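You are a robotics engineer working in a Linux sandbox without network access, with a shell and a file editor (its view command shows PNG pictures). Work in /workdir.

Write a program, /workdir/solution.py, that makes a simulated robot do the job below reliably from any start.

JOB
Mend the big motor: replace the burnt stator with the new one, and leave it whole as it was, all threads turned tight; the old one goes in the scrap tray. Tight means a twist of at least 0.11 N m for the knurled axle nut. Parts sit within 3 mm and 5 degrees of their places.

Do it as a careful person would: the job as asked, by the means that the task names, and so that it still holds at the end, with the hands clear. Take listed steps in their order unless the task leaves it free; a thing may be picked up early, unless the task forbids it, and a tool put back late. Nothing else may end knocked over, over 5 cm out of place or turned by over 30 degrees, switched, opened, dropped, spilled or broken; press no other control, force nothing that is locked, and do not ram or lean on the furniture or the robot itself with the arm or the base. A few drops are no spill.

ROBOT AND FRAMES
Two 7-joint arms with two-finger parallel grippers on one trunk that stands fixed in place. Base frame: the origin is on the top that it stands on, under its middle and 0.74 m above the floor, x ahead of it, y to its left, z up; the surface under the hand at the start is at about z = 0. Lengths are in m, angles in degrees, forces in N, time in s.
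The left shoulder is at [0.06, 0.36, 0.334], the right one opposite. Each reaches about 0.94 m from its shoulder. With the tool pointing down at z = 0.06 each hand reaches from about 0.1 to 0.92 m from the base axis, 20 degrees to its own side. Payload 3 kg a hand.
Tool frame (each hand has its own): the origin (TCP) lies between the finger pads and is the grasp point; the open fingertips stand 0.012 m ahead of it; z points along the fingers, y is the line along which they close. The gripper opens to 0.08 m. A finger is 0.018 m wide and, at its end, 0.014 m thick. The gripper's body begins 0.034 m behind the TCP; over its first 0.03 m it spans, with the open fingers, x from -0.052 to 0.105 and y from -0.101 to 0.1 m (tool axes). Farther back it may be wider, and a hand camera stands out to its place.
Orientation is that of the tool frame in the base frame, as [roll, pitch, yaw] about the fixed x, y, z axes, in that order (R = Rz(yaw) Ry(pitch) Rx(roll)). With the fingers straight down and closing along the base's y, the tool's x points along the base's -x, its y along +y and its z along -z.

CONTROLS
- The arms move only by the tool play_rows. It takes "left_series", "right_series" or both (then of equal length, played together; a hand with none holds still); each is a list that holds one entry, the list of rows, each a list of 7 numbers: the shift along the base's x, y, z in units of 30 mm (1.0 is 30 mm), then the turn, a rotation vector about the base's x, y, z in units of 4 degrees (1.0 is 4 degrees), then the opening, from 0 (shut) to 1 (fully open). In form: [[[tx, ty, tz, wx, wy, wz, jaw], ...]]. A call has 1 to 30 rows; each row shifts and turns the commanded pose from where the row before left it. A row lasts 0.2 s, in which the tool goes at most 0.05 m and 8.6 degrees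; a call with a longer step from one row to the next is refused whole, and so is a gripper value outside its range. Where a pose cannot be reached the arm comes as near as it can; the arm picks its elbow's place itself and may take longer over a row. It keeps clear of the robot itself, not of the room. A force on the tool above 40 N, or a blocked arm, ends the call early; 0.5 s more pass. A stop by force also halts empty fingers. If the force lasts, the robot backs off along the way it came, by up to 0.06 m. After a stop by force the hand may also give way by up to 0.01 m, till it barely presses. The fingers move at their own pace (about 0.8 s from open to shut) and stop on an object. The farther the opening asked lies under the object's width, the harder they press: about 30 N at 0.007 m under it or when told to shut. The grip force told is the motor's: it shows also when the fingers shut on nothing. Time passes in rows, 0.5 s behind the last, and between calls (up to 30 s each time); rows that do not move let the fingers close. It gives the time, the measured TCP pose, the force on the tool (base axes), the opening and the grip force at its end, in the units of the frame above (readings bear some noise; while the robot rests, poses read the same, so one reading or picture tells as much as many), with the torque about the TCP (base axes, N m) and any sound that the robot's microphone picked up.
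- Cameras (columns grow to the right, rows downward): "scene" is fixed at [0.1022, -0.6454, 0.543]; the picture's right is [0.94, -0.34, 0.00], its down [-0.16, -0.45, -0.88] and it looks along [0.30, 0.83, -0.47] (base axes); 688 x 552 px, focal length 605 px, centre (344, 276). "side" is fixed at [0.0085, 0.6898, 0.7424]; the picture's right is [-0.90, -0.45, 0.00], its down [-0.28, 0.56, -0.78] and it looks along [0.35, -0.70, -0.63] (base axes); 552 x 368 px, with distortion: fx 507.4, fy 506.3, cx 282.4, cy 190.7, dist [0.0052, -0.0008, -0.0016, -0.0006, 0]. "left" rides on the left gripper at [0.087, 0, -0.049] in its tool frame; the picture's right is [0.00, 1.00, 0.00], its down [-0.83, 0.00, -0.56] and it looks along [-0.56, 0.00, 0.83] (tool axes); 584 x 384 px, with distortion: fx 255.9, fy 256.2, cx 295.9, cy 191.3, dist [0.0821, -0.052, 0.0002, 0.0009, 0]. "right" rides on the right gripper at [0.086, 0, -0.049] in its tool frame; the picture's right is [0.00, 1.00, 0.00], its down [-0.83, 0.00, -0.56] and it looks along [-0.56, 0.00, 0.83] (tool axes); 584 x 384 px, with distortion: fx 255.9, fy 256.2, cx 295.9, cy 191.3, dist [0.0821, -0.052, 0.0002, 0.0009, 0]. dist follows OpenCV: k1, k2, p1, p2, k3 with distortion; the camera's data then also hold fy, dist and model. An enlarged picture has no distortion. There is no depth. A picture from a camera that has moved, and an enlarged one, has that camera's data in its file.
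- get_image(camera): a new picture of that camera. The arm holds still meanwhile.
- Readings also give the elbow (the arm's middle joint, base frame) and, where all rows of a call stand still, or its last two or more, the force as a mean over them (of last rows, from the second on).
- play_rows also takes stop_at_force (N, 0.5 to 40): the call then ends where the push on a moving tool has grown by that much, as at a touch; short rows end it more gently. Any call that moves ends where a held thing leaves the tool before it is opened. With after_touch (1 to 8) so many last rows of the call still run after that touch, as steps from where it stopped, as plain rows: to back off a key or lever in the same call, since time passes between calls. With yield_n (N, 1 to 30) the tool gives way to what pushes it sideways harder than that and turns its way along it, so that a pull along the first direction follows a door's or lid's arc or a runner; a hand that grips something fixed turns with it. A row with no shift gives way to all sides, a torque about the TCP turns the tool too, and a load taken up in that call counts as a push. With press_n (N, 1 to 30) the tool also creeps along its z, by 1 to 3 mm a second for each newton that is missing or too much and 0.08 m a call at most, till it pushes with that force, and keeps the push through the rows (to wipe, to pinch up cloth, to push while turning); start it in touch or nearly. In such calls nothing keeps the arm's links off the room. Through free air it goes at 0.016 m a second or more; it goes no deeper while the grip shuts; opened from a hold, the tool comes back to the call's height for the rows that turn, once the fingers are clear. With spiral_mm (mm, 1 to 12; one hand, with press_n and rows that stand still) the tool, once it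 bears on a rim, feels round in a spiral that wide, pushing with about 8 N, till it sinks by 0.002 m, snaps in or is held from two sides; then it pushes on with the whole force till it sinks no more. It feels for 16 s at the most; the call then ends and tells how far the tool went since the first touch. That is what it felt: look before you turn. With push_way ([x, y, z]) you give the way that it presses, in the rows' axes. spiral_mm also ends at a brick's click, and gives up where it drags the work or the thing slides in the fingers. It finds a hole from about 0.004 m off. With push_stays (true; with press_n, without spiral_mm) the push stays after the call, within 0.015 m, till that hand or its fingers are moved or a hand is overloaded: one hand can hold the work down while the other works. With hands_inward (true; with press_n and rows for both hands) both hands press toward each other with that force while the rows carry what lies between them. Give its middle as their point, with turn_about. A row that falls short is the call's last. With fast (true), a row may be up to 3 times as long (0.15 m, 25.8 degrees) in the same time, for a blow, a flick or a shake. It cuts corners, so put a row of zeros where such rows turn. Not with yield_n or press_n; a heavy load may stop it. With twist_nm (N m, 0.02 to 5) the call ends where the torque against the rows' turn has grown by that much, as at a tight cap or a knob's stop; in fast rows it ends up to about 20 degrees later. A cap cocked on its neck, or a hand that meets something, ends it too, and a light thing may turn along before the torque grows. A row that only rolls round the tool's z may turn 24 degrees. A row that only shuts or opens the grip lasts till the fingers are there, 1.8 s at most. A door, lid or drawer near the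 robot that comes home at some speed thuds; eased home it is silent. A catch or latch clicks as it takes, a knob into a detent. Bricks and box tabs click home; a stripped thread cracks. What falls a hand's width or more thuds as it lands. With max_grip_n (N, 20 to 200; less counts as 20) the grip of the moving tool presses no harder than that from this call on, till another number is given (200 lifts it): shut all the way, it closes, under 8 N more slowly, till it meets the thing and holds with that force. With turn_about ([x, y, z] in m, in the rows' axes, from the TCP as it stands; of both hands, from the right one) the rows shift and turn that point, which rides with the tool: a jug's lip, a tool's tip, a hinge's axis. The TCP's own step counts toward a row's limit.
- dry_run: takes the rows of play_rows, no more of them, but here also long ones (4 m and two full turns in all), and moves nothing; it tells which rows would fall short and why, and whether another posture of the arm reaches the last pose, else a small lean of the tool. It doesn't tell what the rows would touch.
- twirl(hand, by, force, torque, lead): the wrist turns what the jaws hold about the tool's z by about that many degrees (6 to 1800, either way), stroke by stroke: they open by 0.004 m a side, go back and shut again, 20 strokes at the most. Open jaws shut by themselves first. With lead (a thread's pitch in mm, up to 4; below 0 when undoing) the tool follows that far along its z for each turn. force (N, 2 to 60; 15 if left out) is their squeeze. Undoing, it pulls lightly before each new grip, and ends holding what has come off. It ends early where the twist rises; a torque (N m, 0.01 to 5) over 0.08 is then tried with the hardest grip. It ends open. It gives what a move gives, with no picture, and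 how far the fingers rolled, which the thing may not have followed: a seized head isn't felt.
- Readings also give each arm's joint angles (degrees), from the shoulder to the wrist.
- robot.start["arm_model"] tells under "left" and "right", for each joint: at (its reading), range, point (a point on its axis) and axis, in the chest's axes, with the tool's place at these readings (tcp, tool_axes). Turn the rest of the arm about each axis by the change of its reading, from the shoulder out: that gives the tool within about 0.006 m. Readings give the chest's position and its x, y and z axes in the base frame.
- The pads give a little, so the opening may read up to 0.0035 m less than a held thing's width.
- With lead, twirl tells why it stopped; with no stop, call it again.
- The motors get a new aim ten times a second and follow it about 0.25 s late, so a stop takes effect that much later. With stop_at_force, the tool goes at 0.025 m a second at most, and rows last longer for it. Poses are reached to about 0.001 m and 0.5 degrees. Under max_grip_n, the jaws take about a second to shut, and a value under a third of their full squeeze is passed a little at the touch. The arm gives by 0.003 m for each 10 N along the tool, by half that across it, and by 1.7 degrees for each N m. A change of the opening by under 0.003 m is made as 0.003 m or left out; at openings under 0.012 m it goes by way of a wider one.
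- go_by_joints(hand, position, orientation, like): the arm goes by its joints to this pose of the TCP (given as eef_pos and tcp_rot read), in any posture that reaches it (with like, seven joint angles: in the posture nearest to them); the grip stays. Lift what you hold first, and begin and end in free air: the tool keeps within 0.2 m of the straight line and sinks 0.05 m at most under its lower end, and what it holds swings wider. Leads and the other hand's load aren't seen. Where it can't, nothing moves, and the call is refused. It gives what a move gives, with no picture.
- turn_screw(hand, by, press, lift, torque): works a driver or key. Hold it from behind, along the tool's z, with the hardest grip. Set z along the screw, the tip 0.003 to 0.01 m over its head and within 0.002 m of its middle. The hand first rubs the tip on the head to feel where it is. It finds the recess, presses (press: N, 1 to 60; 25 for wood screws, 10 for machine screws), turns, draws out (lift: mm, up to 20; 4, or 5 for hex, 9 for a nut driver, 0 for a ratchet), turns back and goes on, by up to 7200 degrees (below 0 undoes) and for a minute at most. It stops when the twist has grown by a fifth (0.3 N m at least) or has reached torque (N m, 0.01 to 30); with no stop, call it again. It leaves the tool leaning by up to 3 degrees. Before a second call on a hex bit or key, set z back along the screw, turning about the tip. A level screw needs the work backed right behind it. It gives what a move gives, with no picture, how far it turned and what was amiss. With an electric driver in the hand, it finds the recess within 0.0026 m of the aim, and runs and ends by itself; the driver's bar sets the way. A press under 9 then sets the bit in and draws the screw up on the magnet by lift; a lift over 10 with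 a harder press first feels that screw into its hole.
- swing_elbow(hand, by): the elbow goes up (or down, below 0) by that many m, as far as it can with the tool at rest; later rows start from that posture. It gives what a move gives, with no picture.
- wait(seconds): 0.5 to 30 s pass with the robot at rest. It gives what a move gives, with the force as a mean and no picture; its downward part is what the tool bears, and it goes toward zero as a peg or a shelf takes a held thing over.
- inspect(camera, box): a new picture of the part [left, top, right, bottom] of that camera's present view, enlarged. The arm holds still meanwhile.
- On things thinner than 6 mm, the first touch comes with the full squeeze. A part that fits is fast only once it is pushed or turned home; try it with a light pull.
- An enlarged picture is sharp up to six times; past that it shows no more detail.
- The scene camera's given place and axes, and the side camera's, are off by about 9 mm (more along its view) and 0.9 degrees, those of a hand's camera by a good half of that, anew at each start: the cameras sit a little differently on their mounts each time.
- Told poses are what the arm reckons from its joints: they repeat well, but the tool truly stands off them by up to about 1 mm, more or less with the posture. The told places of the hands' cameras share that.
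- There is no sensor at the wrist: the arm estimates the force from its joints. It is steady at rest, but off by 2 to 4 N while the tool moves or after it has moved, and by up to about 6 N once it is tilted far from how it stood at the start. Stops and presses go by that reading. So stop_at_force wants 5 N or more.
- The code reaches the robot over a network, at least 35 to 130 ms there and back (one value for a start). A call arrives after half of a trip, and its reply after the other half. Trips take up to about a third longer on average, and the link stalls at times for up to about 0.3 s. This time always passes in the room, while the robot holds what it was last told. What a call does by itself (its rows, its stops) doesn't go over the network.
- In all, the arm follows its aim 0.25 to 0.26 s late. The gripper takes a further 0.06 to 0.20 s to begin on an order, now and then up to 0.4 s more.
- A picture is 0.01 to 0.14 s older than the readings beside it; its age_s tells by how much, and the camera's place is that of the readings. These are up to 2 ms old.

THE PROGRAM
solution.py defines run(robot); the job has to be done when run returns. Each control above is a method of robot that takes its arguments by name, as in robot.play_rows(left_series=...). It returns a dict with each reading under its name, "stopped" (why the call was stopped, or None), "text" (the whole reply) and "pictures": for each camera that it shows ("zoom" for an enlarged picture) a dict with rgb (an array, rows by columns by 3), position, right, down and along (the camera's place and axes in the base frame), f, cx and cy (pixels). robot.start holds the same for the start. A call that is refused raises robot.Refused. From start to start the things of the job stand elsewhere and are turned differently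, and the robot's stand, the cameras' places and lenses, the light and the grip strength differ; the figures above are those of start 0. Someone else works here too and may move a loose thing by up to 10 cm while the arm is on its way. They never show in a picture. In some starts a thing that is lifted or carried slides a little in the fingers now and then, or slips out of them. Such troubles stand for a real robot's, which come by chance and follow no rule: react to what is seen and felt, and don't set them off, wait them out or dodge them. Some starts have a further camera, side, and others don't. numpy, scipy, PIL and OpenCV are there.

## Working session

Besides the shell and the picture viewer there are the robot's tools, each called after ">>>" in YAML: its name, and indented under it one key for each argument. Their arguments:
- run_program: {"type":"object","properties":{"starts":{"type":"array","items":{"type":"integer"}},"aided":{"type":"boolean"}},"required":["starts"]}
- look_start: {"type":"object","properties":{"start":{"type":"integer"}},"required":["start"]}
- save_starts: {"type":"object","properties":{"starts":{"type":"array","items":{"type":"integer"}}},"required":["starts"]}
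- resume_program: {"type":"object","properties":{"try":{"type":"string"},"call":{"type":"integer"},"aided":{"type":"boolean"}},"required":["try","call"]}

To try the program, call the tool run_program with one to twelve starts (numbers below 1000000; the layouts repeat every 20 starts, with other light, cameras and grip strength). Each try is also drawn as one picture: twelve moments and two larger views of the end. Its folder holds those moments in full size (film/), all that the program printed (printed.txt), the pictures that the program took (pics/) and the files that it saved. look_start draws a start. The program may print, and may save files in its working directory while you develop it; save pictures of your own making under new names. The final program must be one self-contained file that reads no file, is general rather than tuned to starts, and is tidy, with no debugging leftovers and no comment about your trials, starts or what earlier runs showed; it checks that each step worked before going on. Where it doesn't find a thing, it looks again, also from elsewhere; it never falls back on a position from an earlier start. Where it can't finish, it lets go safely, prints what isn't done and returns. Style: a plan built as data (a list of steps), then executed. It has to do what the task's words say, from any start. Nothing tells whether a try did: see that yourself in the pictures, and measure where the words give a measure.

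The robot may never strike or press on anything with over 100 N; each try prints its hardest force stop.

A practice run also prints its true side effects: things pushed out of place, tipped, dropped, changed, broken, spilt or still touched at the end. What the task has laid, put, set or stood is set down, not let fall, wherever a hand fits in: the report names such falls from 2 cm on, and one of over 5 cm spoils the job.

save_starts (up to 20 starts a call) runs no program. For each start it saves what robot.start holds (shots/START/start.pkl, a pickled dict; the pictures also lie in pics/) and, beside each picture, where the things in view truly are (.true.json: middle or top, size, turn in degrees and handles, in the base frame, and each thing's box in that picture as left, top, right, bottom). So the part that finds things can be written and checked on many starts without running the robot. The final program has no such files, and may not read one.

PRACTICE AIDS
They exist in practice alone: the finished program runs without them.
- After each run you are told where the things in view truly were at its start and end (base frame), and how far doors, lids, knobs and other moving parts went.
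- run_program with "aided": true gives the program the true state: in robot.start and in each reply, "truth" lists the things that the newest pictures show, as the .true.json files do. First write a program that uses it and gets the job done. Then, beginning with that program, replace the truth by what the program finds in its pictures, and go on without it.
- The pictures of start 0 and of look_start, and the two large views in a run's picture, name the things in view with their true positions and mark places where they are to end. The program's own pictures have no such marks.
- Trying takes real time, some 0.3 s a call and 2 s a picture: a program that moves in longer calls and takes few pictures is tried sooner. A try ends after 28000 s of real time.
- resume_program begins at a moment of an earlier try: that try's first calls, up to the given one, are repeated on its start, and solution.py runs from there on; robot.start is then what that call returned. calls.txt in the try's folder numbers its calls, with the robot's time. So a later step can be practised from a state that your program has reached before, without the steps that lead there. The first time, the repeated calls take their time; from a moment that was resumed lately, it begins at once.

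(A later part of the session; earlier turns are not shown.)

View /tmp/m.png

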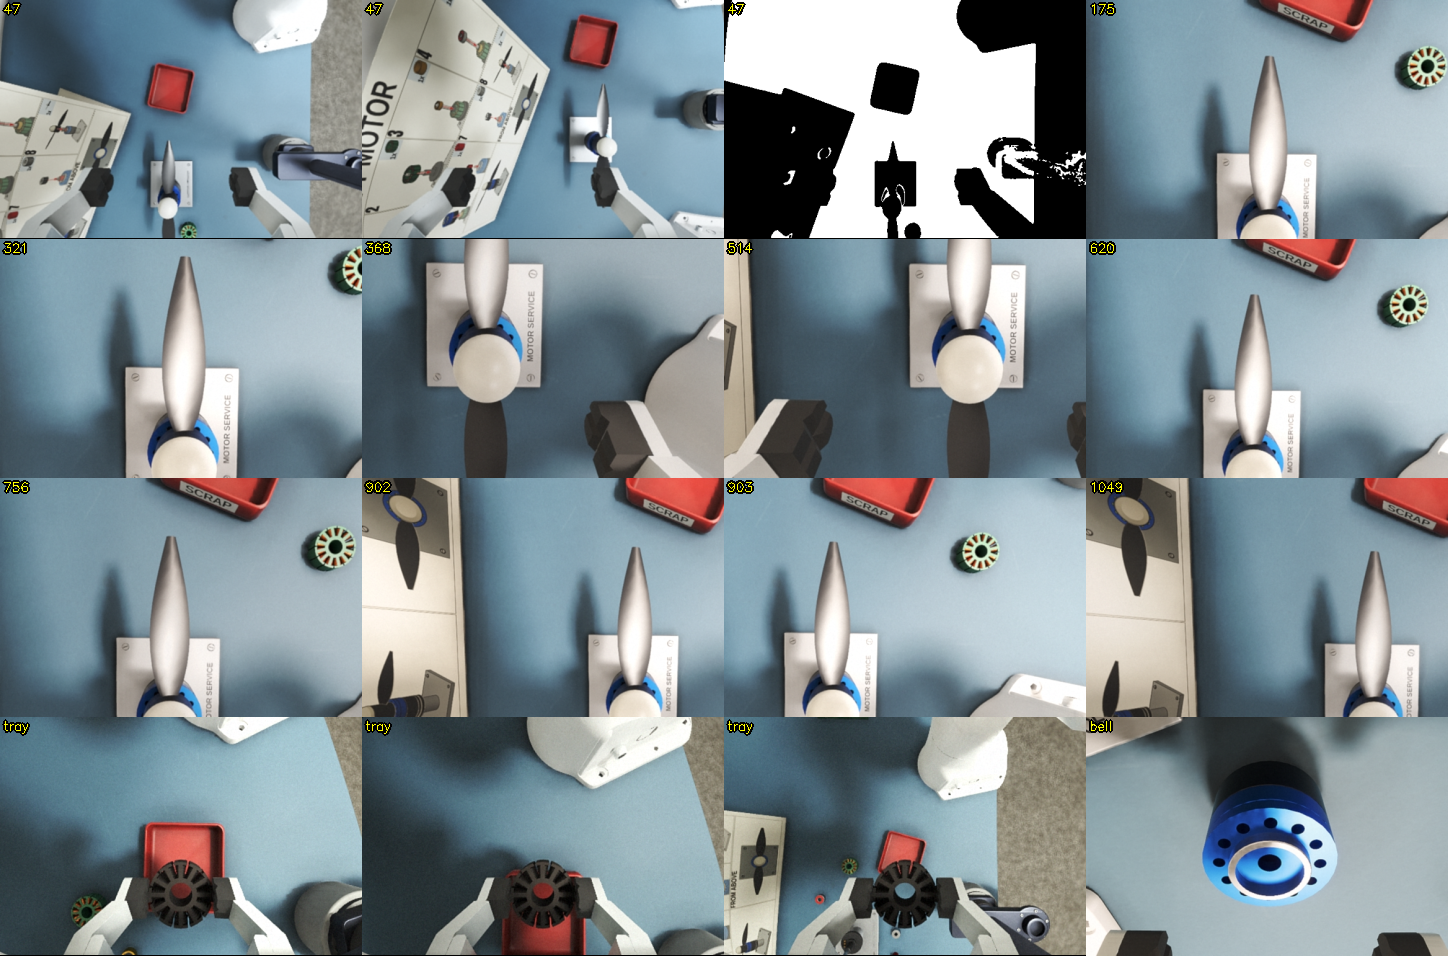

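```bash
cd /workdir; ls; wc -l dev/src/*; cat dev/build.sh; cat dev/src/10_data.py
```

```text
dev
dump.py
pics
runs
shots
solution.py
start0
  192 dev/src/10_data.py
  127 dev/src/20_arm.py
  121 dev/src/30_bench.py
  314 dev/src/40_vision.py
  187 dev/src/50_eyes.py
  122 dev/src/50_eyes_truth.py
  196 dev/src/55_moves.py
  321 dev/src/60_job.py
   79 dev/src/90_probe.py
   16 dev/src/x_left.py
   24 dev/src/x_post.py
   15 dev/src/x_prop.py
 1714 total
#!/bin/bash
# build.sh truth|dev|final [extra files]
cd /workdir/dev/src; m=$1; shift
case $m in
 truth) cat 10_data.py 20_arm.py 30_bench.py 50_eyes_truth.py 55_moves.py 60_job.py "$@" 90_probe.py;;
 dev) cat 10_data.py 20_arm.py 30_bench.py 40_vision.py 50_eyes.py 55_moves.py 60_job.py "$@" 90_probe.py;;
 final) cat 10_data.py 20_arm.py 30_bench.py 40_vision.py 50_eyes.py 55_moves.py 60_job.py;;
esac > /workdir/solution.py
cd /workdir; python3 -c "import solution"
"""Replace the burnt stator of the big motor, with the right arm and its hand camera.

A hand pose is [x, y, z, yaw, lean]: yaw turns the downward hand about the vertical, and lean
tips it about the line along which the fingers close, camera side up. Units: m, degrees, N.
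"""
import heapq
from dataclasses import dataclass, field, replace
from functools import cached_property
from itertools import product

import cv2
import numpy as np
from scipy import ndimage
from scipy.optimize import least_squares
from scipy.spatial import ConvexHull
from scipy.spatial.transform import Rotation


@dataclass(frozen=True)
class Part:
    name: str
    radius: float
    height: float
    seat: float             # height of its underside in the whole motor
    hold: float             # height of the grasp point over its underside
    lean: float = 0.0       # lean of the hand that keeps the palm off the axle
    period: int = 0         # turn after which it looks the same; 0 for a plain ring
    two_sided: bool = True  # it fits either way up

    @property
    def opening(self):
        return np.hypot(2 * self.radius, self.height) + 0.014

    def half_height(self, tip):
        return abs(heading(tip)) @ [self.height / 2, self.radius]


PROPELLER = Part("propeller", 0.019, 0.047, 0.085, 0.0215, period=180, two_sided=False)
NUT = Part("knurled nut", 0.011, 0.012, 0.099, 0.0135)
SPACER = Part("red spacer", 0.008, 0.014, 0.085, 0.0185)
BELL = Part("bell", 0.025, 0.040, 0.050, 0.034, period=30, two_sided=False)
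BEARING = Part("bearing", 0.012, 0.008, 0.072, 0.0138)
COLLAR = Part("brass collar", 0.010, 0.008, 0.063, 0.014)
BURNT_STATOR = Part("burnt stator", 0.0205, 0.014, 0.049, 0.0208, lean=36, period=30)
NEW_STATOR = Part("new stator", 0.0205, 0.014, 0.049, 0.0208, lean=36, period=30)
OLD_MOTOR = (BURNT_STATOR, COLLAR, BEARING, BELL, SPACER, NUT, PROPELLER)
NEW_MOTOR = (NEW_STATOR, *OLD_MOTOR[1:])

PLAN = [
    ("move the left arm aside", "clear_left_arm"),
    ("find the motor and the tray", "survey"),
    ("calibrate the hand camera on the motor", "calibrate"),
    ("find the new stator", "find_spare", NEW_STATOR),
    ("pull off the propeller", "take_off", PROPELLER),
    ("unscrew the knurled nut", "take_off", NUT),
    ("take off the red spacer", "take_off", SPACER),
    ("take off the bell", "take_off", BELL),
    ("take off the bearing", "take_off", BEARING),
    ("take off the brass collar", "take_off", COLLAR),
    ("put the burnt stator in the scrap tray", "scrap", BURNT_STATOR),
    ("fit the new stator", "put_on", NEW_STATOR),
    ("fit the brass collar", "put_on", COLLAR),
    ("fit the bearing", "put_on", BEARING),
    ("fit the bell", "put_on", BELL),
    ("fit the red spacer", "put_on", SPACER),
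    ("screw on the knurled nut and turn it tight", "put_on", NUT),
    ("push on the propeller", "put_on", PROPELLER),
    ("see that the burnt stator lies in the tray", "check_scrap", BURNT_STATOR),
    ("take the hand clear", "withdraw"),
]

AXLE_TOP, FLANGE_RADIUS = 0.111, 0.026
PLATE_HALF, PLATE_TOP = (0.055, 0.060), 0.008
TRAY_HALF, TRAY_FLOOR, TRAY_RIM = (0.055, 0.050), 0.004, 0.028
LEAFLET_HALF, LEAFLET_TOP, LEAFLET_SLOPE = (0.097, 0.210), 0.265, 1.83
BLADE_REACH = 0.127
THREAD_PITCH = 1.25       # mm
THREAD_START = 0.106      # underside of the nut when it rests on its thread
TIGHT = 0.11              # N m

SHOULDER = np.array([0.06, -0.36, 0.334])
LEFT_SHOULDER = np.array([0.06, 0.36])
CAMERA = np.array([0.087, 0, -0.049])   # in the tool frame
TABLE_VIEWS = [(0.27, -0.1), (0.42, 0.02), (0.42, 0.2), (0.27, 0.18), (0.28, 0.34), (0.18, 0.05), (0.45, -0.2)]
MOTOR_VIEWS = [(0.26, 90, 0), (0.15, 0, 0), (0.15, 90, 0), (0.15, 180, 0), (0.19, 180, 30), (0.19, 90, 30)]  # z, yaw, lean
OPEN_SPACE = (0.30, -0.05, 0.22)
HIGH = 0.33               # the hand passes over everything at this height
LEANS = (-20, -10, 0, 20, 36, 47)   # beyond these the camera or the palm would meet the table
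RELEASE = 0.009           # the fingers open by this much to let go
TRIES = 8


class Setback(Exception):
    """Something went otherwise than planned; the step may be tried again."""


class Slip(Setback):
    """The held part has left the fingers."""


class Unfinished(Exception):
    """The job cannot go on."""


class OutOfReach(Unfinished):
    """The hand has no room round a part."""


def turn(axis, degrees):
    cos, sin = heading(degrees)
    rows = {"y": [[cos, 0, sin], [0, 1, 0], [-sin, 0, cos]], "z": [[cos, -sin, 0], [sin, cos, 0], [0, 0, 1]]}
    return np.array(rows[axis])


def tool_axes(yaw, lean):
    return turn("z", yaw) @ turn("y", 180 + lean)


def heading(degrees):
    return np.array([np.cos(np.radians(degrees)), np.sin(np.radians(degrees))])


def bearing_of(vector):
    return np.degrees(np.arctan2(vector[1], vector[0]))


def wrap(degrees, period=360):
    return (degrees + period / 2) % period - period / 2


def snapped(yaws, target, period):
    """The yaws, each turned to the nearest one that equals target give or take whole periods."""
    yaws = np.atleast_1d(yaws)
    return np.unique(np.round(yaws + wrap(target - yaws, period), 2)) if period else yaws


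def at_height(pose, z):
    return np.array([pose[0], pose[1], z, *pose[3:]])


@dataclass(frozen=True)
class Place:
    """Where a part is: its middle, its turn, and what it rests on."""
    centre: np.ndarray
    yaw: float = 0.0
    tip: float = 0.0        # 90: on its side with its top toward yaw; 180: upside down
    mounted: bool = False   # on the axle

    @property
    def axes(self):
        return turn("z", self.yaw) @ turn("y", self.tip)

    @property
    def flipped(self):
        return replace(self, yaw=self.yaw + 180, tip=180 - self.tip)


@dataclass(frozen=True)
class Grip:
    """How a part sits between the fingers: its middle and its axes in the tool frame."""
    offset: np.ndarray
    axes: np.ndarray

    @classmethod
    def on(cls, place, pose):
        hand = tool_axes(*pose[3:])
        return cls((place.centre - pose[:3]) @ hand, hand.T @ place.axes)

    def tip(self, lean):
        """How far from upright the part is at this lean of the hand."""
        return np.degrees(np.arccos(np.clip(tool_axes(0, lean)[2] @ self.axes[:, 2], -1, 1)))

    @property
    def lean(self):
        """The lean of the hand at which the part is most nearly upright."""
        if abs(self.axes[1, 2]) > 0.7:
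            return 20.0
        upright = bearing_of([-self.axes[2, 2], self.axes[0, 2]])
        return float(np.clip(wrap(upright - 13) + 13, LEANS[0], LEANS[-1]))

    @property
    def spin(self):
        """The part's yaw less the hand's."""
        return bearing_of(tool_axes(0, self.lean) @ self.axes[:, 1]) - 90

    def hand_pose(self, centre, yaw):
        return np.array([*(centre - tool_axes(yaw, self.lean) @ self.offset), yaw, self.lean])


def fingertip_depth(lean):
    """How far the fingers reach below the grasp point."""
    return abs(heading(lean)) @ [0.012, 0.009]
```

```bash
cd /workdir; cat dev/src/20_arm.py dev/src/30_bench.py
```

```text
class Arm:
    """The right arm: straight moves, moves that feel for a touch, and the fingers."""

    def __init__(self, robot):
        self.robot = robot
        self.state = robot.start
        self.jaw = 1.0
        self.held_gap = None    # the opening while a part is carried
        self.aim_point, self.aim_axes = self.point, self.axes

    @property
    def point(self):
        return np.array(self.state["right_eef_pos"])

    @property
    def axes(self):
        return Rotation.from_euler("xyz", self.state["right_tcp_rot"], degrees=True).as_matrix()

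    @property
    def gap(self):
        return self.state["right_finger_gap"]

    @property
    def pose(self):
        """The pose that the arm is aiming at."""
        axes = self.aim_axes
        yaw = bearing_of([axes[1, 1], -axes[0, 1]])
        by_joints = bearing_of(self.point - SHOULDER) - self.state["right_joint angles"][6]
        lean = bearing_of([-axes[2, 2], axes[2, 0]])
        return np.array([*self.aim_point, by_joints + wrap(yaw - by_joints), lean])

    def call(self, control, **arguments):
        reply = getattr(self.robot, control)(**arguments)
        if "right_eef_pos" in reply:
            self.state = reply
        if self.held_gap and ("left the tool" in (reply["stopped"] or "") or self.gap < 0.6 * self.held_gap):
            self.held_gap = None
            self.take_aim()
            raise Slip("it slipped out of the fingers")
        return reply

    def take_aim(self, share=1.0):
        """Draw the aim that rows start from toward the measured pose."""
        swing = Rotation.from_matrix(self.axes @ self.aim_axes.T).as_rotvec()
        self.aim_axes = Rotation.from_rotvec(share * swing).as_matrix() @ self.aim_axes
        self.aim_point = self.aim_point + share * (self.point - self.aim_point)

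    def rows_to(self, poses):
        rows, point, axes = [], self.aim_point, self.aim_axes
        for pose in poses:
            next_axes = tool_axes(*pose[3:])
            swing = Rotation.from_matrix(next_axes @ axes.T).as_rotvec(degrees=True)
            rows.append([float(v) for v in (*(pose[:3] - point) / 0.03, *swing / 4, self.jaw)])
            point, axes = pose[:3], next_axes
        return rows

    def play(self, poses, **options):
        """Go through the poses; tell why the arm stopped, if it did."""
        for first in range(0, len(poses), 30):
            batch = poses[first:first + 30]
            reply = self.call("play_rows", right_series=[self.rows_to(batch)], **options)
            self.aim_point, self.aim_axes = batch[-1][:3], tool_axes(*batch[-1][3:])
            if reply["stopped"]:
                return reply["stopped"]
        return None

    def move(self, goal, step=0.035):
        """Go straight through free air, starting and ending gently."""
        for _ in range(2):
            span = goal - self.pose
            if np.abs(span / [0.0004, 0.0004, 0.001, 0.5, 0.5]).max() < 1:
                return
            count = int(np.ceil(max(np.linalg.norm(span[:3]) / step, np.linalg.norm(span[3:]) / 7.5))) + 2
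            rise = np.arange(1, count + 1)
            pace = np.minimum(3, np.minimum(rise, rise[::-1]))
            stopped = self.play(self.pose + np.outer(np.cumsum(pace) / pace.sum(), span))
            if not stopped and np.linalg.norm(self.point - goal[:3]) < 0.003:
                return self.take_aim(0.25)
            self.take_aim()
            if stopped:
                raise Setback(f"the arm was {stopped}")
        raise Setback("the arm fell short")

    def feel(self, z, force=6, pace=0.004):
        """Go straight up or down to z; tell whether a touch ended the move."""
        start = self.pose
        gently = z + np.clip(start[2] - z, 0, 0.006)
        heights = [*np.linspace(start[2], gently, int(abs(gently - start[2]) / pace) + 2)[1:],
                   *np.linspace(gently, z, int((gently - z) / 0.0015) + 1)[1:]]
        if not self.play([at_height(start, height) for height in heights], stop_at_force=force):
            return False
        self.aim_point = np.array([*start[:2], self.point[2]])
        return True

    def stand(self, count, **options):
        return self.call("play_rows", right_series=[[[0.0] * 6 + [self.jaw]] * count], **options)

    def press(self, force, rows=5, **options):
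        reply = self.stand(rows, press_n=force, push_way=[0, 0, -1], **options)
        self.take_aim()
        return reply

    def twirl(self, by, **options):
        self.held_gap = None
        reply = self.call("twirl", hand="right", by=by, force=30, lead=float(np.sign(by)) * THREAD_PITCH, **options)
        self.take_aim()
        self.jaw = 0.0 if "still held" in (reply["stopped"] or "") else self.gap / 0.08
        return reply

    def set_gap(self, gap):
        self.held_gap = None
        jaw = float(min(1.0, gap / 0.08))
        if jaw != self.jaw or not jaw:
            self.jaw = jaw
            self.stand(3)

    def reaches(self, poses):
        """Whether the arm can go through these poses, one after another."""
        way, last = [], self.pose
        for pose in poses:
            count = int(max(np.linalg.norm(pose[:3] - last[:3]) / 0.15, abs(pose[3] - last[3]) / 45)) + 1
            way += list(np.linspace(last, pose, count + 1)[1:])
            last = pose
        reply = self.call("dry_run", right_series=[self.rows_to(way)])
        return "right hand would fall short" not in reply


def box_points(xs, ys, zs, step=0.009):
    """Points on the faces of a box."""
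    lines = [np.linspace(*ends, int(abs(ends[1] - ends[0]) / step) + 2) for ends in (xs, ys, zs)]
    grid = np.stack(np.meshgrid(*lines, indexing="ij"), axis=-1)
    shell = np.ones(grid.shape[:3], bool)
    shell[1:-1, 1:-1, 1:-1] = False
    return grid[shell]


def hand_points(gap):
    """The hand's outline in the tool frame: body, clamp, camera, wrist and fingers."""
    boxes = [box_points((-0.03, 0.03), (-0.104, 0.104), (-0.075, -0.036)),
             box_points((-0.03, 0.03), (-0.104, 0.104), (-0.112, -0.075), 0.03),
             box_points((-0.052, -0.03), (-0.018, 0.018), (-0.08, -0.042)),
             box_points((0.03, 0.105), (-0.015, 0.015), (-0.06, -0.034)),
             *(ring(0.07, z, 16) for z in np.linspace(-0.30, -0.115, 7))]
    for side in (-1, 1):
        inner = side * gap / 2
        for thickness, zs in ((0.015, (-0.006, 0.012)), (0.020, (-0.014, -0.010)), (0.026, (-0.036, -0.020))):
            boxes.append(box_points((-0.009, 0.009), (inner, inner + side * thickness), zs, 0.007))
    return np.vstack(boxes)


def ring(radius, z, count=24):
    angles = np.arange(count) * 360 / count
    return np.column_stack([radius * heading(angles).T, np.full(count, z)])


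def part_points(part):
    """A part's outline about its middle."""
    points = [ring(part.radius, -part.height / 2), ring(part.radius, part.height / 2)]
    if part is PROPELLER:
        points.append(box_points((-0.016, 0.016), (-BLADE_REACH, BLADE_REACH), (-0.018, 0)))
    return np.vstack(points)


def block(centre, top, half=(0, 0), yaw=0, radius=0, slope=0):
    """An upright obstacle: a rounded box, whose front may slope back."""
    return [centre[0], centre[1], yaw, *half, radius, top, slope]


def clearance(points, blocks):
    """The least distance between the points and the obstacles."""
    x, y, yaw, half_x, half_y, radius, top, slope = np.array(blocks).T[:, :, None]
    cos, sin = heading(yaw)
    east, north, z = points[:, 0] - x, points[:, 1] - y, points[:, 2]
    along, across = east * cos + north * sin, north * cos - east * sin
    beside = np.hypot(np.maximum(abs(along) - half_x, 0), np.maximum(abs(across) - half_y, 0)) - radius
    off_slope = np.where(slope > 0, (z - slope * (along + half_x)) / np.hypot(1, slope), -1)
    return np.maximum(beside, np.maximum(z - top, off_slope)).min()


ROBOT_BLOCKS = [block((0, 0), 0.05, radius=0.05), block((-0.03, 0), 0.105, (0.097, 0.019), radius=0.005),
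                block((-0.06, 0), 0.6, (0.07, 0.02)),
                *(block((0.06, y), 0.45, radius=0.08) for y in (-0.36, 0.36)),
                *(block((-0.01, y), 0.03, (0.08, 0.10)) for y in (-0.36, 0.36))]


class Bench:
    """What has been seen on the table, and the room that it leaves to the hand."""

    def __init__(self):
        self.axle = None        # x, y
        self.plate_yaw = 0.0
        self.tray = None        # Place
        self.leaflet = None     # Place of the middle of its foot, yaw toward its back
        self.table = None       # TableMap
        self.places = {}        # Part -> Place; a held or lost part has none
        self.home_yaw = {}      # Part -> its turn in the whole motor

    def on_axle(self, part, underside=None, yaw=None):
        z = (part.seat if underside is None else underside) + part.height / 2
        yaw = self.home_yaw.get(part, 0.0) if yaw is None else yaw
        return Place(np.array([*self.axle, z]), yaw, mounted=True)

    def blocks(self, without=None, motor=True):
        blocks = list(ROBOT_BLOCKS)
        if self.leaflet:
            middle = self.leaflet.centre[:2] + LEAFLET_HALF[0] * heading(self.leaflet.yaw)
            blocks.append(block(middle, LEAFLET_TOP, LEAFLET_HALF, self.leaflet.yaw, slope=LEAFLET_SLOPE))
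        if self.table:
            blocks.append(block((self.table.far_edge + 0.1, 0), 1.0, (0.1, 1.0)))
        if self.tray:
            for quarter in range(4):
                yaw = self.tray.yaw + 90 * quarter
                wall = self.tray.centre[:2] + (TRAY_HALF[quarter % 2] - 0.002) * heading(yaw)
                blocks.append(block(wall, TRAY_RIM, (0, TRAY_HALF[1 - quarter % 2]), yaw, 0.003))
        if self.axle is not None and motor:
            blocks += [block(self.axle, PLATE_TOP, PLATE_HALF, self.plate_yaw),
                       block(self.axle, 0.049, radius=FLANGE_RADIUS), block(self.axle, AXLE_TOP, radius=0.008)]
        for part, place in self.places.items():
            if part is without or (place.mounted and not motor):
                continue
            top = place.centre[2] + part.half_height(place.tip)
            reach = np.hypot(part.radius, part.height / 2 * heading(place.tip)[1])
            blocks.append(block(place.centre, top, radius=reach))
            if part is PROPELLER:
                blocks.append(block(place.centre, place.centre[2] + 0.014, (0.016, BLADE_REACH), place.yaw))
        return blocks


def room(pose, shape, blocks):
    """Clearance of a shape given in the tool frame, with the hand at pose."""
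    return clearance(pose[:3] + shape @ tool_axes(*pose[3:]).T, blocks)


def strain(pose):
    """How awkward a pose is: wrist too near, too far, rolled far, or back by the trunk."""
    wrist = pose[:3] - 0.21 * tool_axes(*pose[3:])[:, 2]
    reach = np.linalg.norm((wrist - SHOULDER)[:2])
    roll = bearing_of(wrist - SHOULDER) - pose[3]
    by_trunk = max(0, 0.15 - wrist[0]) + max(0, 0.25 - np.hypot(wrist[0] - SHOULDER[0], wrist[1] + SHOULDER[1]))
    return max(0, 0.46 - reach) * 0.7 + 2 * max(0, reach - 0.68) + max(0, abs(roll + 45) - 110) / 500 + 2 * by_trunk


def yaws_at(point, step=5):
    """The yaws that the wrist's roll allows over a point."""
    middle = bearing_of(point[:2] - SHOULDER[:2]) + 45
    return np.arange(np.ceil((middle - 145) / step) * step, middle + 145, step)
```

```bash
cd /workdir; cat dev/src/40_vision.py
```

```text
class View:
    """A picture with its camera, whose place and axes are corrected by the calibration."""

    def __init__(self, picture, correction, white=0.0):
        self.picture, self.white = picture, white
        self.frame = np.array(picture["rgb"].shape[1::-1])
        self.aim(correction)

    def aim(self, correction):
        axes = np.array([self.picture[name] for name in ("right", "down", "along")]).T
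        self.position = self.picture["position"] + axes @ correction[:3]
        self.axes = axes @ Rotation.from_rotvec(correction[3:]).as_matrix()

    def project(self, points):
        seen = (points - self.position) @ self.axes
        depth = np.maximum(seen[..., 2], 1e-3)
        x, y = seen[..., 0] / depth, seen[..., 1] / depth
        if "dist" in self.picture:
            k1, k2, p1, p2, k3 = self.picture["dist"]
            r2 = np.minimum(x * x + y * y, 2.0)
            gain = 1 + r2 * (k1 + r2 * (k2 + r2 * k3))
            x, y = (x * gain + 2 * p1 * x * y + p2 * (r2 + 2 * x * x),
                    y * gain + 2 * p2 * x * y + p1 * (r2 + 2 * y * y))
        f = self.picture["f"]
        return np.stack([self.picture["cx"] + f * x, self.picture["cy"] + self.picture.get("fy", f) * y], -1) - 0.5

    def shows(self, points):
        pixels = np.rint(self.project(points))
        return ((pixels >= 0) & (pixels < self.frame)).all(axis=-1)

    def scale(self, point):
        """Pixels to the metre at a point."""
        return self.picture["f"] / max(0.03, (point - self.position) @ self.axes[:, 2])

    def normals(self, edges):
        """The picture's directions across edges, each of which is a point and a tangent."""
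        along = self.project(edges[:, 0] + 0.0005 * edges[:, 1]) - self.project(edges[:, 0])
        return along[:, ::-1] * [-1, 1] / (np.linalg.norm(along, axis=1, keepdims=True) + 1e-9)

    def read(self, image, points, *layer):
        """An image's values where the points show; 0 outside the picture."""
        pixels = np.rint(self.project(points)).astype(int)
        within = np.clip(pixels, 0, self.frame - 1)
        return image[(*layer, within[..., 1], within[..., 0])] * (within == pixels).all(axis=-1)

    @cached_property
    def light(self):
        return np.log(cv2.GaussianBlur(self.picture["rgb"].astype(np.float32), (0, 0), 0.9) + 12) - self.white

    @cached_property
    def colours(self):
        """A mask for each colour that the things have."""
        red, green, blue = np.moveaxis(self.light, -1, 0)
        reddish, bluish, value = red - green, blue - green, np.exp(self.light.max(axis=-1)) - 12
        table = (reddish < -0.06) & (bluish > -0.04) & (bluish < 0.32)
        grey = ~table & (abs(reddish - 0.05) < 0.2) & (abs(bluish + 0.06) < 0.22)
        return dict(table=table, grey=grey, dark=grey & (value < 125),
                    red=(reddish > 0.3) & (reddish + 1.3 * bluish > 0), green=(reddish < -0.15) & (bluish < -0.12),
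                    yellow=(bluish < -0.3) & (reddish > -0.1) & (reddish + 1.3 * bluish < 0),
                    blue=(bluish > 0.32) & (reddish < -0.25))

    def edge_maps(self, blur):
        """How clear an edge there is at each pixel, for each of 12 directions across it."""
        light = cv2.GaussianBlur(self.light, (0, 0), blur)
        dx, dy = (cv2.Sobel(light, -1, *order) * np.hypot(blur, 0.9) / 8 for order in ((1, 0), (0, 1)))
        xx, xy, yy = (dx * dx).mean(axis=-1), (dx * dy).mean(axis=-1), (dy * dy).mean(axis=-1)
        across = np.sqrt(np.abs([xx * c * c + 2 * xy * c * s + yy * s * s for c, s in heading(np.arange(12) * 15).T]))
        clear = np.maximum(across - 1.5 * np.roll(across, 6, axis=0), 0).astype(np.float32)
        return clear / (clear + 0.035)

    def edges_near(self, edges, reach, shade=None):
        """The clearest edge within reach pixels of each expected one: its pixel, normal and weight.

        With shade, a mix of the three colours, only a fall of that shade along the normal counts.
        """
        pixels, normals = self.project(edges[:, 0]), self.normals(edges)
        steps = np.arange(-reach - 0.5, reach + 0.6, 0.25)
        lines = (pixels[:, None] + steps[:, None] * normals[:, None]).astype(np.float32)
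        profile = sum(cv2.remap(self.light, lines + np.float32(aside * normals[:, None, ::-1] * [-1, 1]), None,
                                cv2.INTER_LINEAR, borderMode=cv2.BORDER_REPLICATE) for aside in (-1.5, 0, 1.5)) / 3
        change, steps = profile[:, :-4] - profile[:, 4:], steps[2:-2]
        strength = np.linalg.norm(change, axis=-1) / 3 ** 0.5 if shade is None else np.maximum(change @ shade, 0)
        best = np.argmax(strength * np.exp(-0.7 * (steps / reach) ** 2), axis=1)
        found, strength = pixels + steps[best, None] * normals, strength[np.arange(len(best)), best]
        usable = ((found > 2) & (found < self.frame - 3)).all(axis=1) & (abs(steps[best]) < reach - 0.3)
        return found, normals, usable * strength / (strength + 0.02)


def fit_edges(views, edges_of, start, spread, reaches, shade=None):
    """Adjust values till the edges that edges_of(view, values) predicts lie on those in the pictures.

    spread says how far each value is expected to be off. Gives the values and the share of edges that fit.
    """
    values = start = np.array(start, float)
    for reach in reaches:
        found = [view.edges_near(edges_of(view, values), reach, shade) for view in views]
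        weights = np.concatenate([weight for *_, weight in found])

        def misses(steps):
            return np.concatenate([((view.project(edges_of(view, start + steps * spread)[:, 0]) - pixels)
                                    * normals).sum(axis=1) for view, (pixels, normals, _) in zip(views, found)])

        def residuals(steps):
            miss = misses(steps) / (0.25 * reach)
            return np.concatenate([weights * np.sign(miss) * np.sqrt(np.log1p(miss ** 2)), steps])

        steps = least_squares(residuals, (values - start) / spread, max_nfev=12).x
        share = np.mean((abs(misses(steps)) < 0.5 * reach) & (weights > 0.4))
        values = start + steps * spread
    return values, share


def placed(edges, centre, axes):
    return edges @ axes.T + [centre, [0, 0, 0]]


def line(start, end, count):
    points = np.linspace(start, end, count)
    return np.stack([points, 0 * points + (points[-1] - points[0]) / np.linalg.norm(points[-1] - points[0])], axis=1)


def arc(radius, z, middle=0.0, half=180.0):
    cos, sin = heading(middle + np.arange(-half + 5, half, 10))
    return np.array([[radius * cos, radius * sin, z + 0 * cos], [-sin, cos, 0 * cos]]).transpose(2, 0, 1)


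def rectangle(half, z, count, margin=0.0):
    """A level rectangle's edges, short of its corners, with normals that point outward in a picture."""
    x, y = np.add(half, margin)
    sides = [line([x, 0.007 - y, z], [x, y - 0.007, z], count), line([x - 0.007, y, z], [0.007 - x, y, z], count)]
    return np.vstack([side @ turn("z", yaw) for side in sides for yaw in (0, 180)])


class TableMap:
    """Views laid flat over a square of the table."""

    def __init__(self, views, middle, half, cell):
        self.views, self.cell = views, cell
        steps = np.arange(-half, half, cell)
        self.cells = np.stack(np.meshgrid(middle[0] + steps, middle[1] + steps, [0], indexing="ij"), axis=-1)[:, :, 0]

    def layer(self, colour, z):
        """For each cell, the share of the views that show it in a colour at a height; a little if none shows it."""
        points = self.cells + [0, 0, z]
        hits = sum(view.read(view.colours[colour], points) for view in self.views)
        return np.float32((hits + 0.003) / (sum(view.shows(points) for view in self.views) + 0.01))

    def best_place(self, marks, yaws):
        """Where a thing is that has these colours at these level sets of points, and how well it matches."""
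        layers = [np.pad(self.layer(colour, points[0, 2]), 100) for colour, points in marks]
        size, best = len(self.cells), (-1, None)
        for yaw in yaws:
            score = np.zeros((size, size), np.float32)
            for layer, (_, points) in zip(layers, marks):
                corners = 100 + np.rint((points @ turn("z", yaw).T)[:, :2] / self.cell).astype(int)
                score += sum(layer[i:i + size, j:j + size] for i, j in corners) / len(points) / len(marks)
            score = cv2.GaussianBlur(score, (0, 0), 1)
            if score.max() > best[0]:
                best = score.max(), Place(self.cells.reshape(-1, 3)[score.argmax()], float(yaw))
        return best

    @cached_property
    def bare(self):
        """For each cell, how far round it the table was seen to be bare."""
        seen = np.any([view.read(view.colours["table"], self.cells) for view in self.views], axis=0)
        return ndimage.distance_transform_edt(ndimage.binary_closing(seen)) * self.cell

    @cached_property
    def far_edge(self):
        return self.cells[self.bare > 0.03, 0].max() + 0.03

    def is_bare(self, points, margin):
        rows, columns = np.rint((points - self.cells[0, 0])[:, :2] / self.cell).astype(int).clip(0, len(self.cells) - 1).T
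        return self.bare[rows, columns].min() > margin


@dataclass(frozen=True)
class Looks:
    """How a part looks; a circle on it is given by its radius and its depth under the part's top."""
    top: str            # colour of the top
    side: str           # colour of the rest
    tinted: tuple       # the circle along which the top has its colour
    circles: tuple      # the circular edges of the top, the rim first
    dotted: tuple = ()  # the circle through its 12 teeth (1) or holes (-1)


STATOR_LOOKS = (0.009, 0), ((0.0205, 0), (0.00725, 0)), (0.015, 0, 1)
LOOKS = {
    PROPELLER: Looks("grey", "grey", (0.017, 0.011), ((0.0193, 0.017),)),
    NUT: Looks("grey", "grey", (0.0075, 0), ((0.0108, 0), (0.00435, 0))),
    SPACER: Looks("red", "red", (0.0062, 0), ((0.008, 0.0003), (0.0044, 0.0008))),
    BELL: Looks("blue", "dark", (0.023, 0.005), ((0.025, 0.005), (0.0153, 0), (0.0127, 0)), (0.019, 0.005, -1)),
    BEARING: Looks("red", "grey", (0.0083, 0), ((0.012, 0.0003), (0.0102, 0), (0.0064, 0))),
    COLLAR: Looks("yellow", "yellow", (0.0088, 0), ((0.010, 0.0003), (0.00735, 0.0008))),
    BURNT_STATOR: Looks("dark", "dark", *STATOR_LOOKS),
    NEW_STATOR: Looks("green", "green", *STATOR_LOOKS),
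}
BLADE_STATIONS = ((0.028, 0.0107), (0.045, 0.0138), (0.062, 0.0145), (0.080, 0.0131), (0.098, 0.0098), (0.118, 0.005))
BLADE_CHORD, BLADE_LEVEL = np.array([0.96, 0, -0.28]), -0.0117
DOME = ((0.0193, 0.017), (0.0193, 0.014), (0.0122, 0.004), (0.001, 0))


def blade_edges():
    sides = [[side * width * BLADE_CHORD + [0, y, BLADE_LEVEL] for y, width in BLADE_STATIONS] for side in (-1, 1)]
    blade = np.vstack([line(start, end, 4)[:3] for side in sides for start, end in zip(side, side[1:])])
    return np.vstack([blade, blade @ turn("z", 180)])


def silhouette(points, eye, count=48):
    """Edges round the convex shape that the points span, evenly spaced as the eye sees them."""
    seen = (points - eye) @ turn("z", bearing_of(eye)) @ turn("y", bearing_of([eye[2], np.hypot(*eye[:2])]))
    flat = seen[:, :2] / seen[:, 2:]
    start = ConvexHull(flat).vertices
    end = np.roll(start, -1)
    lengths = np.linalg.norm(flat[end] - flat[start], axis=1)
    marks = np.interp(np.arange(count) / count * lengths.sum(), [0, *np.cumsum(lengths)], np.arange(len(start) + 1))
    spans = (points[end] - points[start])[marks.astype(int)]
    return np.stack([points[start[marks.astype(int)]] + (marks % 1)[:, None] * spans,
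                     spans / np.linalg.norm(spans, axis=1, keepdims=True)], axis=1)


def outline(part, eye):
    """What shows of a part from a point in its own axes: edges, a colour, and points of that colour."""
    looks, top = LOOKS[part], part.height / 2
    if eye[2] < 0 and part.two_sided:
        edges, colour, points = outline(part, eye * [1, 1, -1])
        return edges * [1, 1, -1], colour, points * [1, 1, -1]
    profile = [(part.radius, part.height - 0.0003), *(DOME if part is PROPELLER else looks.circles[:1])]
    edges = silhouette(np.vstack([ring(radius, top - depth, 48) for radius, depth in profile]), eye)
    facing = bearing_of(eye)
    if eye[2] < top + 0.25 * np.hypot(*eye[:2]):
        return edges, looks.side, np.vstack([arc(part.radius, -top / step, facing, 30)[:, 0] for step in (2, 4)])
    circles = [arc(radius, top - depth, facing, 180 if number else 80)
               for number, (radius, depth) in enumerate(looks.circles)]
    return np.vstack([edges, *circles]), looks.top, ring(looks.tinted[0], top - looks.tinted[1], 12)


@dataclass(frozen=True, order=True)
class Sighting:
    score: float
    centre: np.ndarray = field(compare=False)
    axes: np.ndarray = field(compare=False)


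class Match:
    """Matches the edges and the colour of a part to a view."""

    def __init__(self, view, part, point):
        self.view, self.part = view, part
        self.scale = view.scale(point)
        self.maps = view.edge_maps(max(0.7, 0.0003 * self.scale))

    def model(self, centre, axes, blades):
        edges, colour, points = outline(self.part, (self.view.position - centre) @ axes)
        if blades and self.part is PROPELLER:
            edges = np.vstack([edges, blade_edges()])
        shown = [self.view.shows(centre + spots @ axes.T) for spots in (edges[:, 0], points)]
        return edges[shown[0]], colour, points[shown[1]]

    def scores(self, centres, axes, blades=True):
        """How well the part matches, from 0 to 1, with its middle at each of the centres."""
        view, middle = self.view, centres.mean(axis=0)
        edges, colour, points = self.model(middle, axes, blades)
        if len(edges) < 20 or not len(points):
            return np.zeros(len(centres))
        scores = view.read(view.colours[colour], centres[:, None] + points @ axes.T).mean(axis=1)
        likely = scores > 0.3
        direction = np.rint(bearing_of(view.normals(placed(edges, middle, axes)).T) / 15).astype(int) % 12
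        clear = view.read(self.maps, centres[likely, None] + edges[:, 0] @ axes.T, direction).mean(axis=1)
        scores[likely] = clear * np.minimum(1, scores[likely] + 0.3)
        return scores * likely

    def spun(self, centre, axes, sweep=90):
        """The axes, turned about the part's own axis as its blades, teeth or holes show."""
        if self.part is PROPELLER:
            return max((axes @ turn("z", yaw) for yaw in np.arange(-sweep, sweep, 1.5)),
                       key=lambda turned: self.scores(centre[None], turned)[0])
        if not self.part.period:
            return axes
        radius, depth, sign = LOOKS[self.part].dotted
        points = centre + ring(radius, self.part.height / 2 - depth, 180) @ axes.T
        wave = np.fft.fft(sign * self.view.read(self.view.light[..., 1], points))[12]
        return axes @ turn("z", -np.angle(wave, deg=True) / 12)

    def fitted(self, centre, axes, sweep=90):
        """The sighting that a rough match leads to."""
        if axes[2, 2] > 0.8:
            axes = self.spun(centre, axes, sweep)
        for reach in (0.0012, 0.0009, 0.0006):
            edges = self.model(centre, axes, True)[0]
            if len(edges) < 20:
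                return Sighting(0.0, centre, axes)

            def turned(values):
                return axes @ Rotation.from_rotvec(values[3:], degrees=True).as_matrix()

            values, _ = fit_edges([self.view], lambda _, values: placed(edges, centre + values[:3], turned(values)),
                                  np.zeros(6), np.array([0.003] * 3 + [4] * 3), [max(2.0, reach * self.scale)])
            centre, axes = centre + values[:3], turned(values)
        return Sighting(self.scores(centre[None], axes)[0], centre, axes)

    def peaks(self, guesses, shifts, count):
        """The best few matches among the guessed places, each with all the shifts."""
        scores = np.array([self.scores(guess.centre + shifts, guess.axes, guess.tip == 90) for guess in guesses])
        for _ in range(count):
            row, column = np.unravel_index(scores.argmax(), scores.shape)
            if scores[row, column] > 0.15:
                yield replace(guesses[row], centre=guesses[row].centre + shifts[column])
            near = np.linalg.norm(shifts - shifts[column], axis=1) < self.part.radius
            scores[:, near] *= near.mean() > 0.1
            scores[row, near] = 0
```

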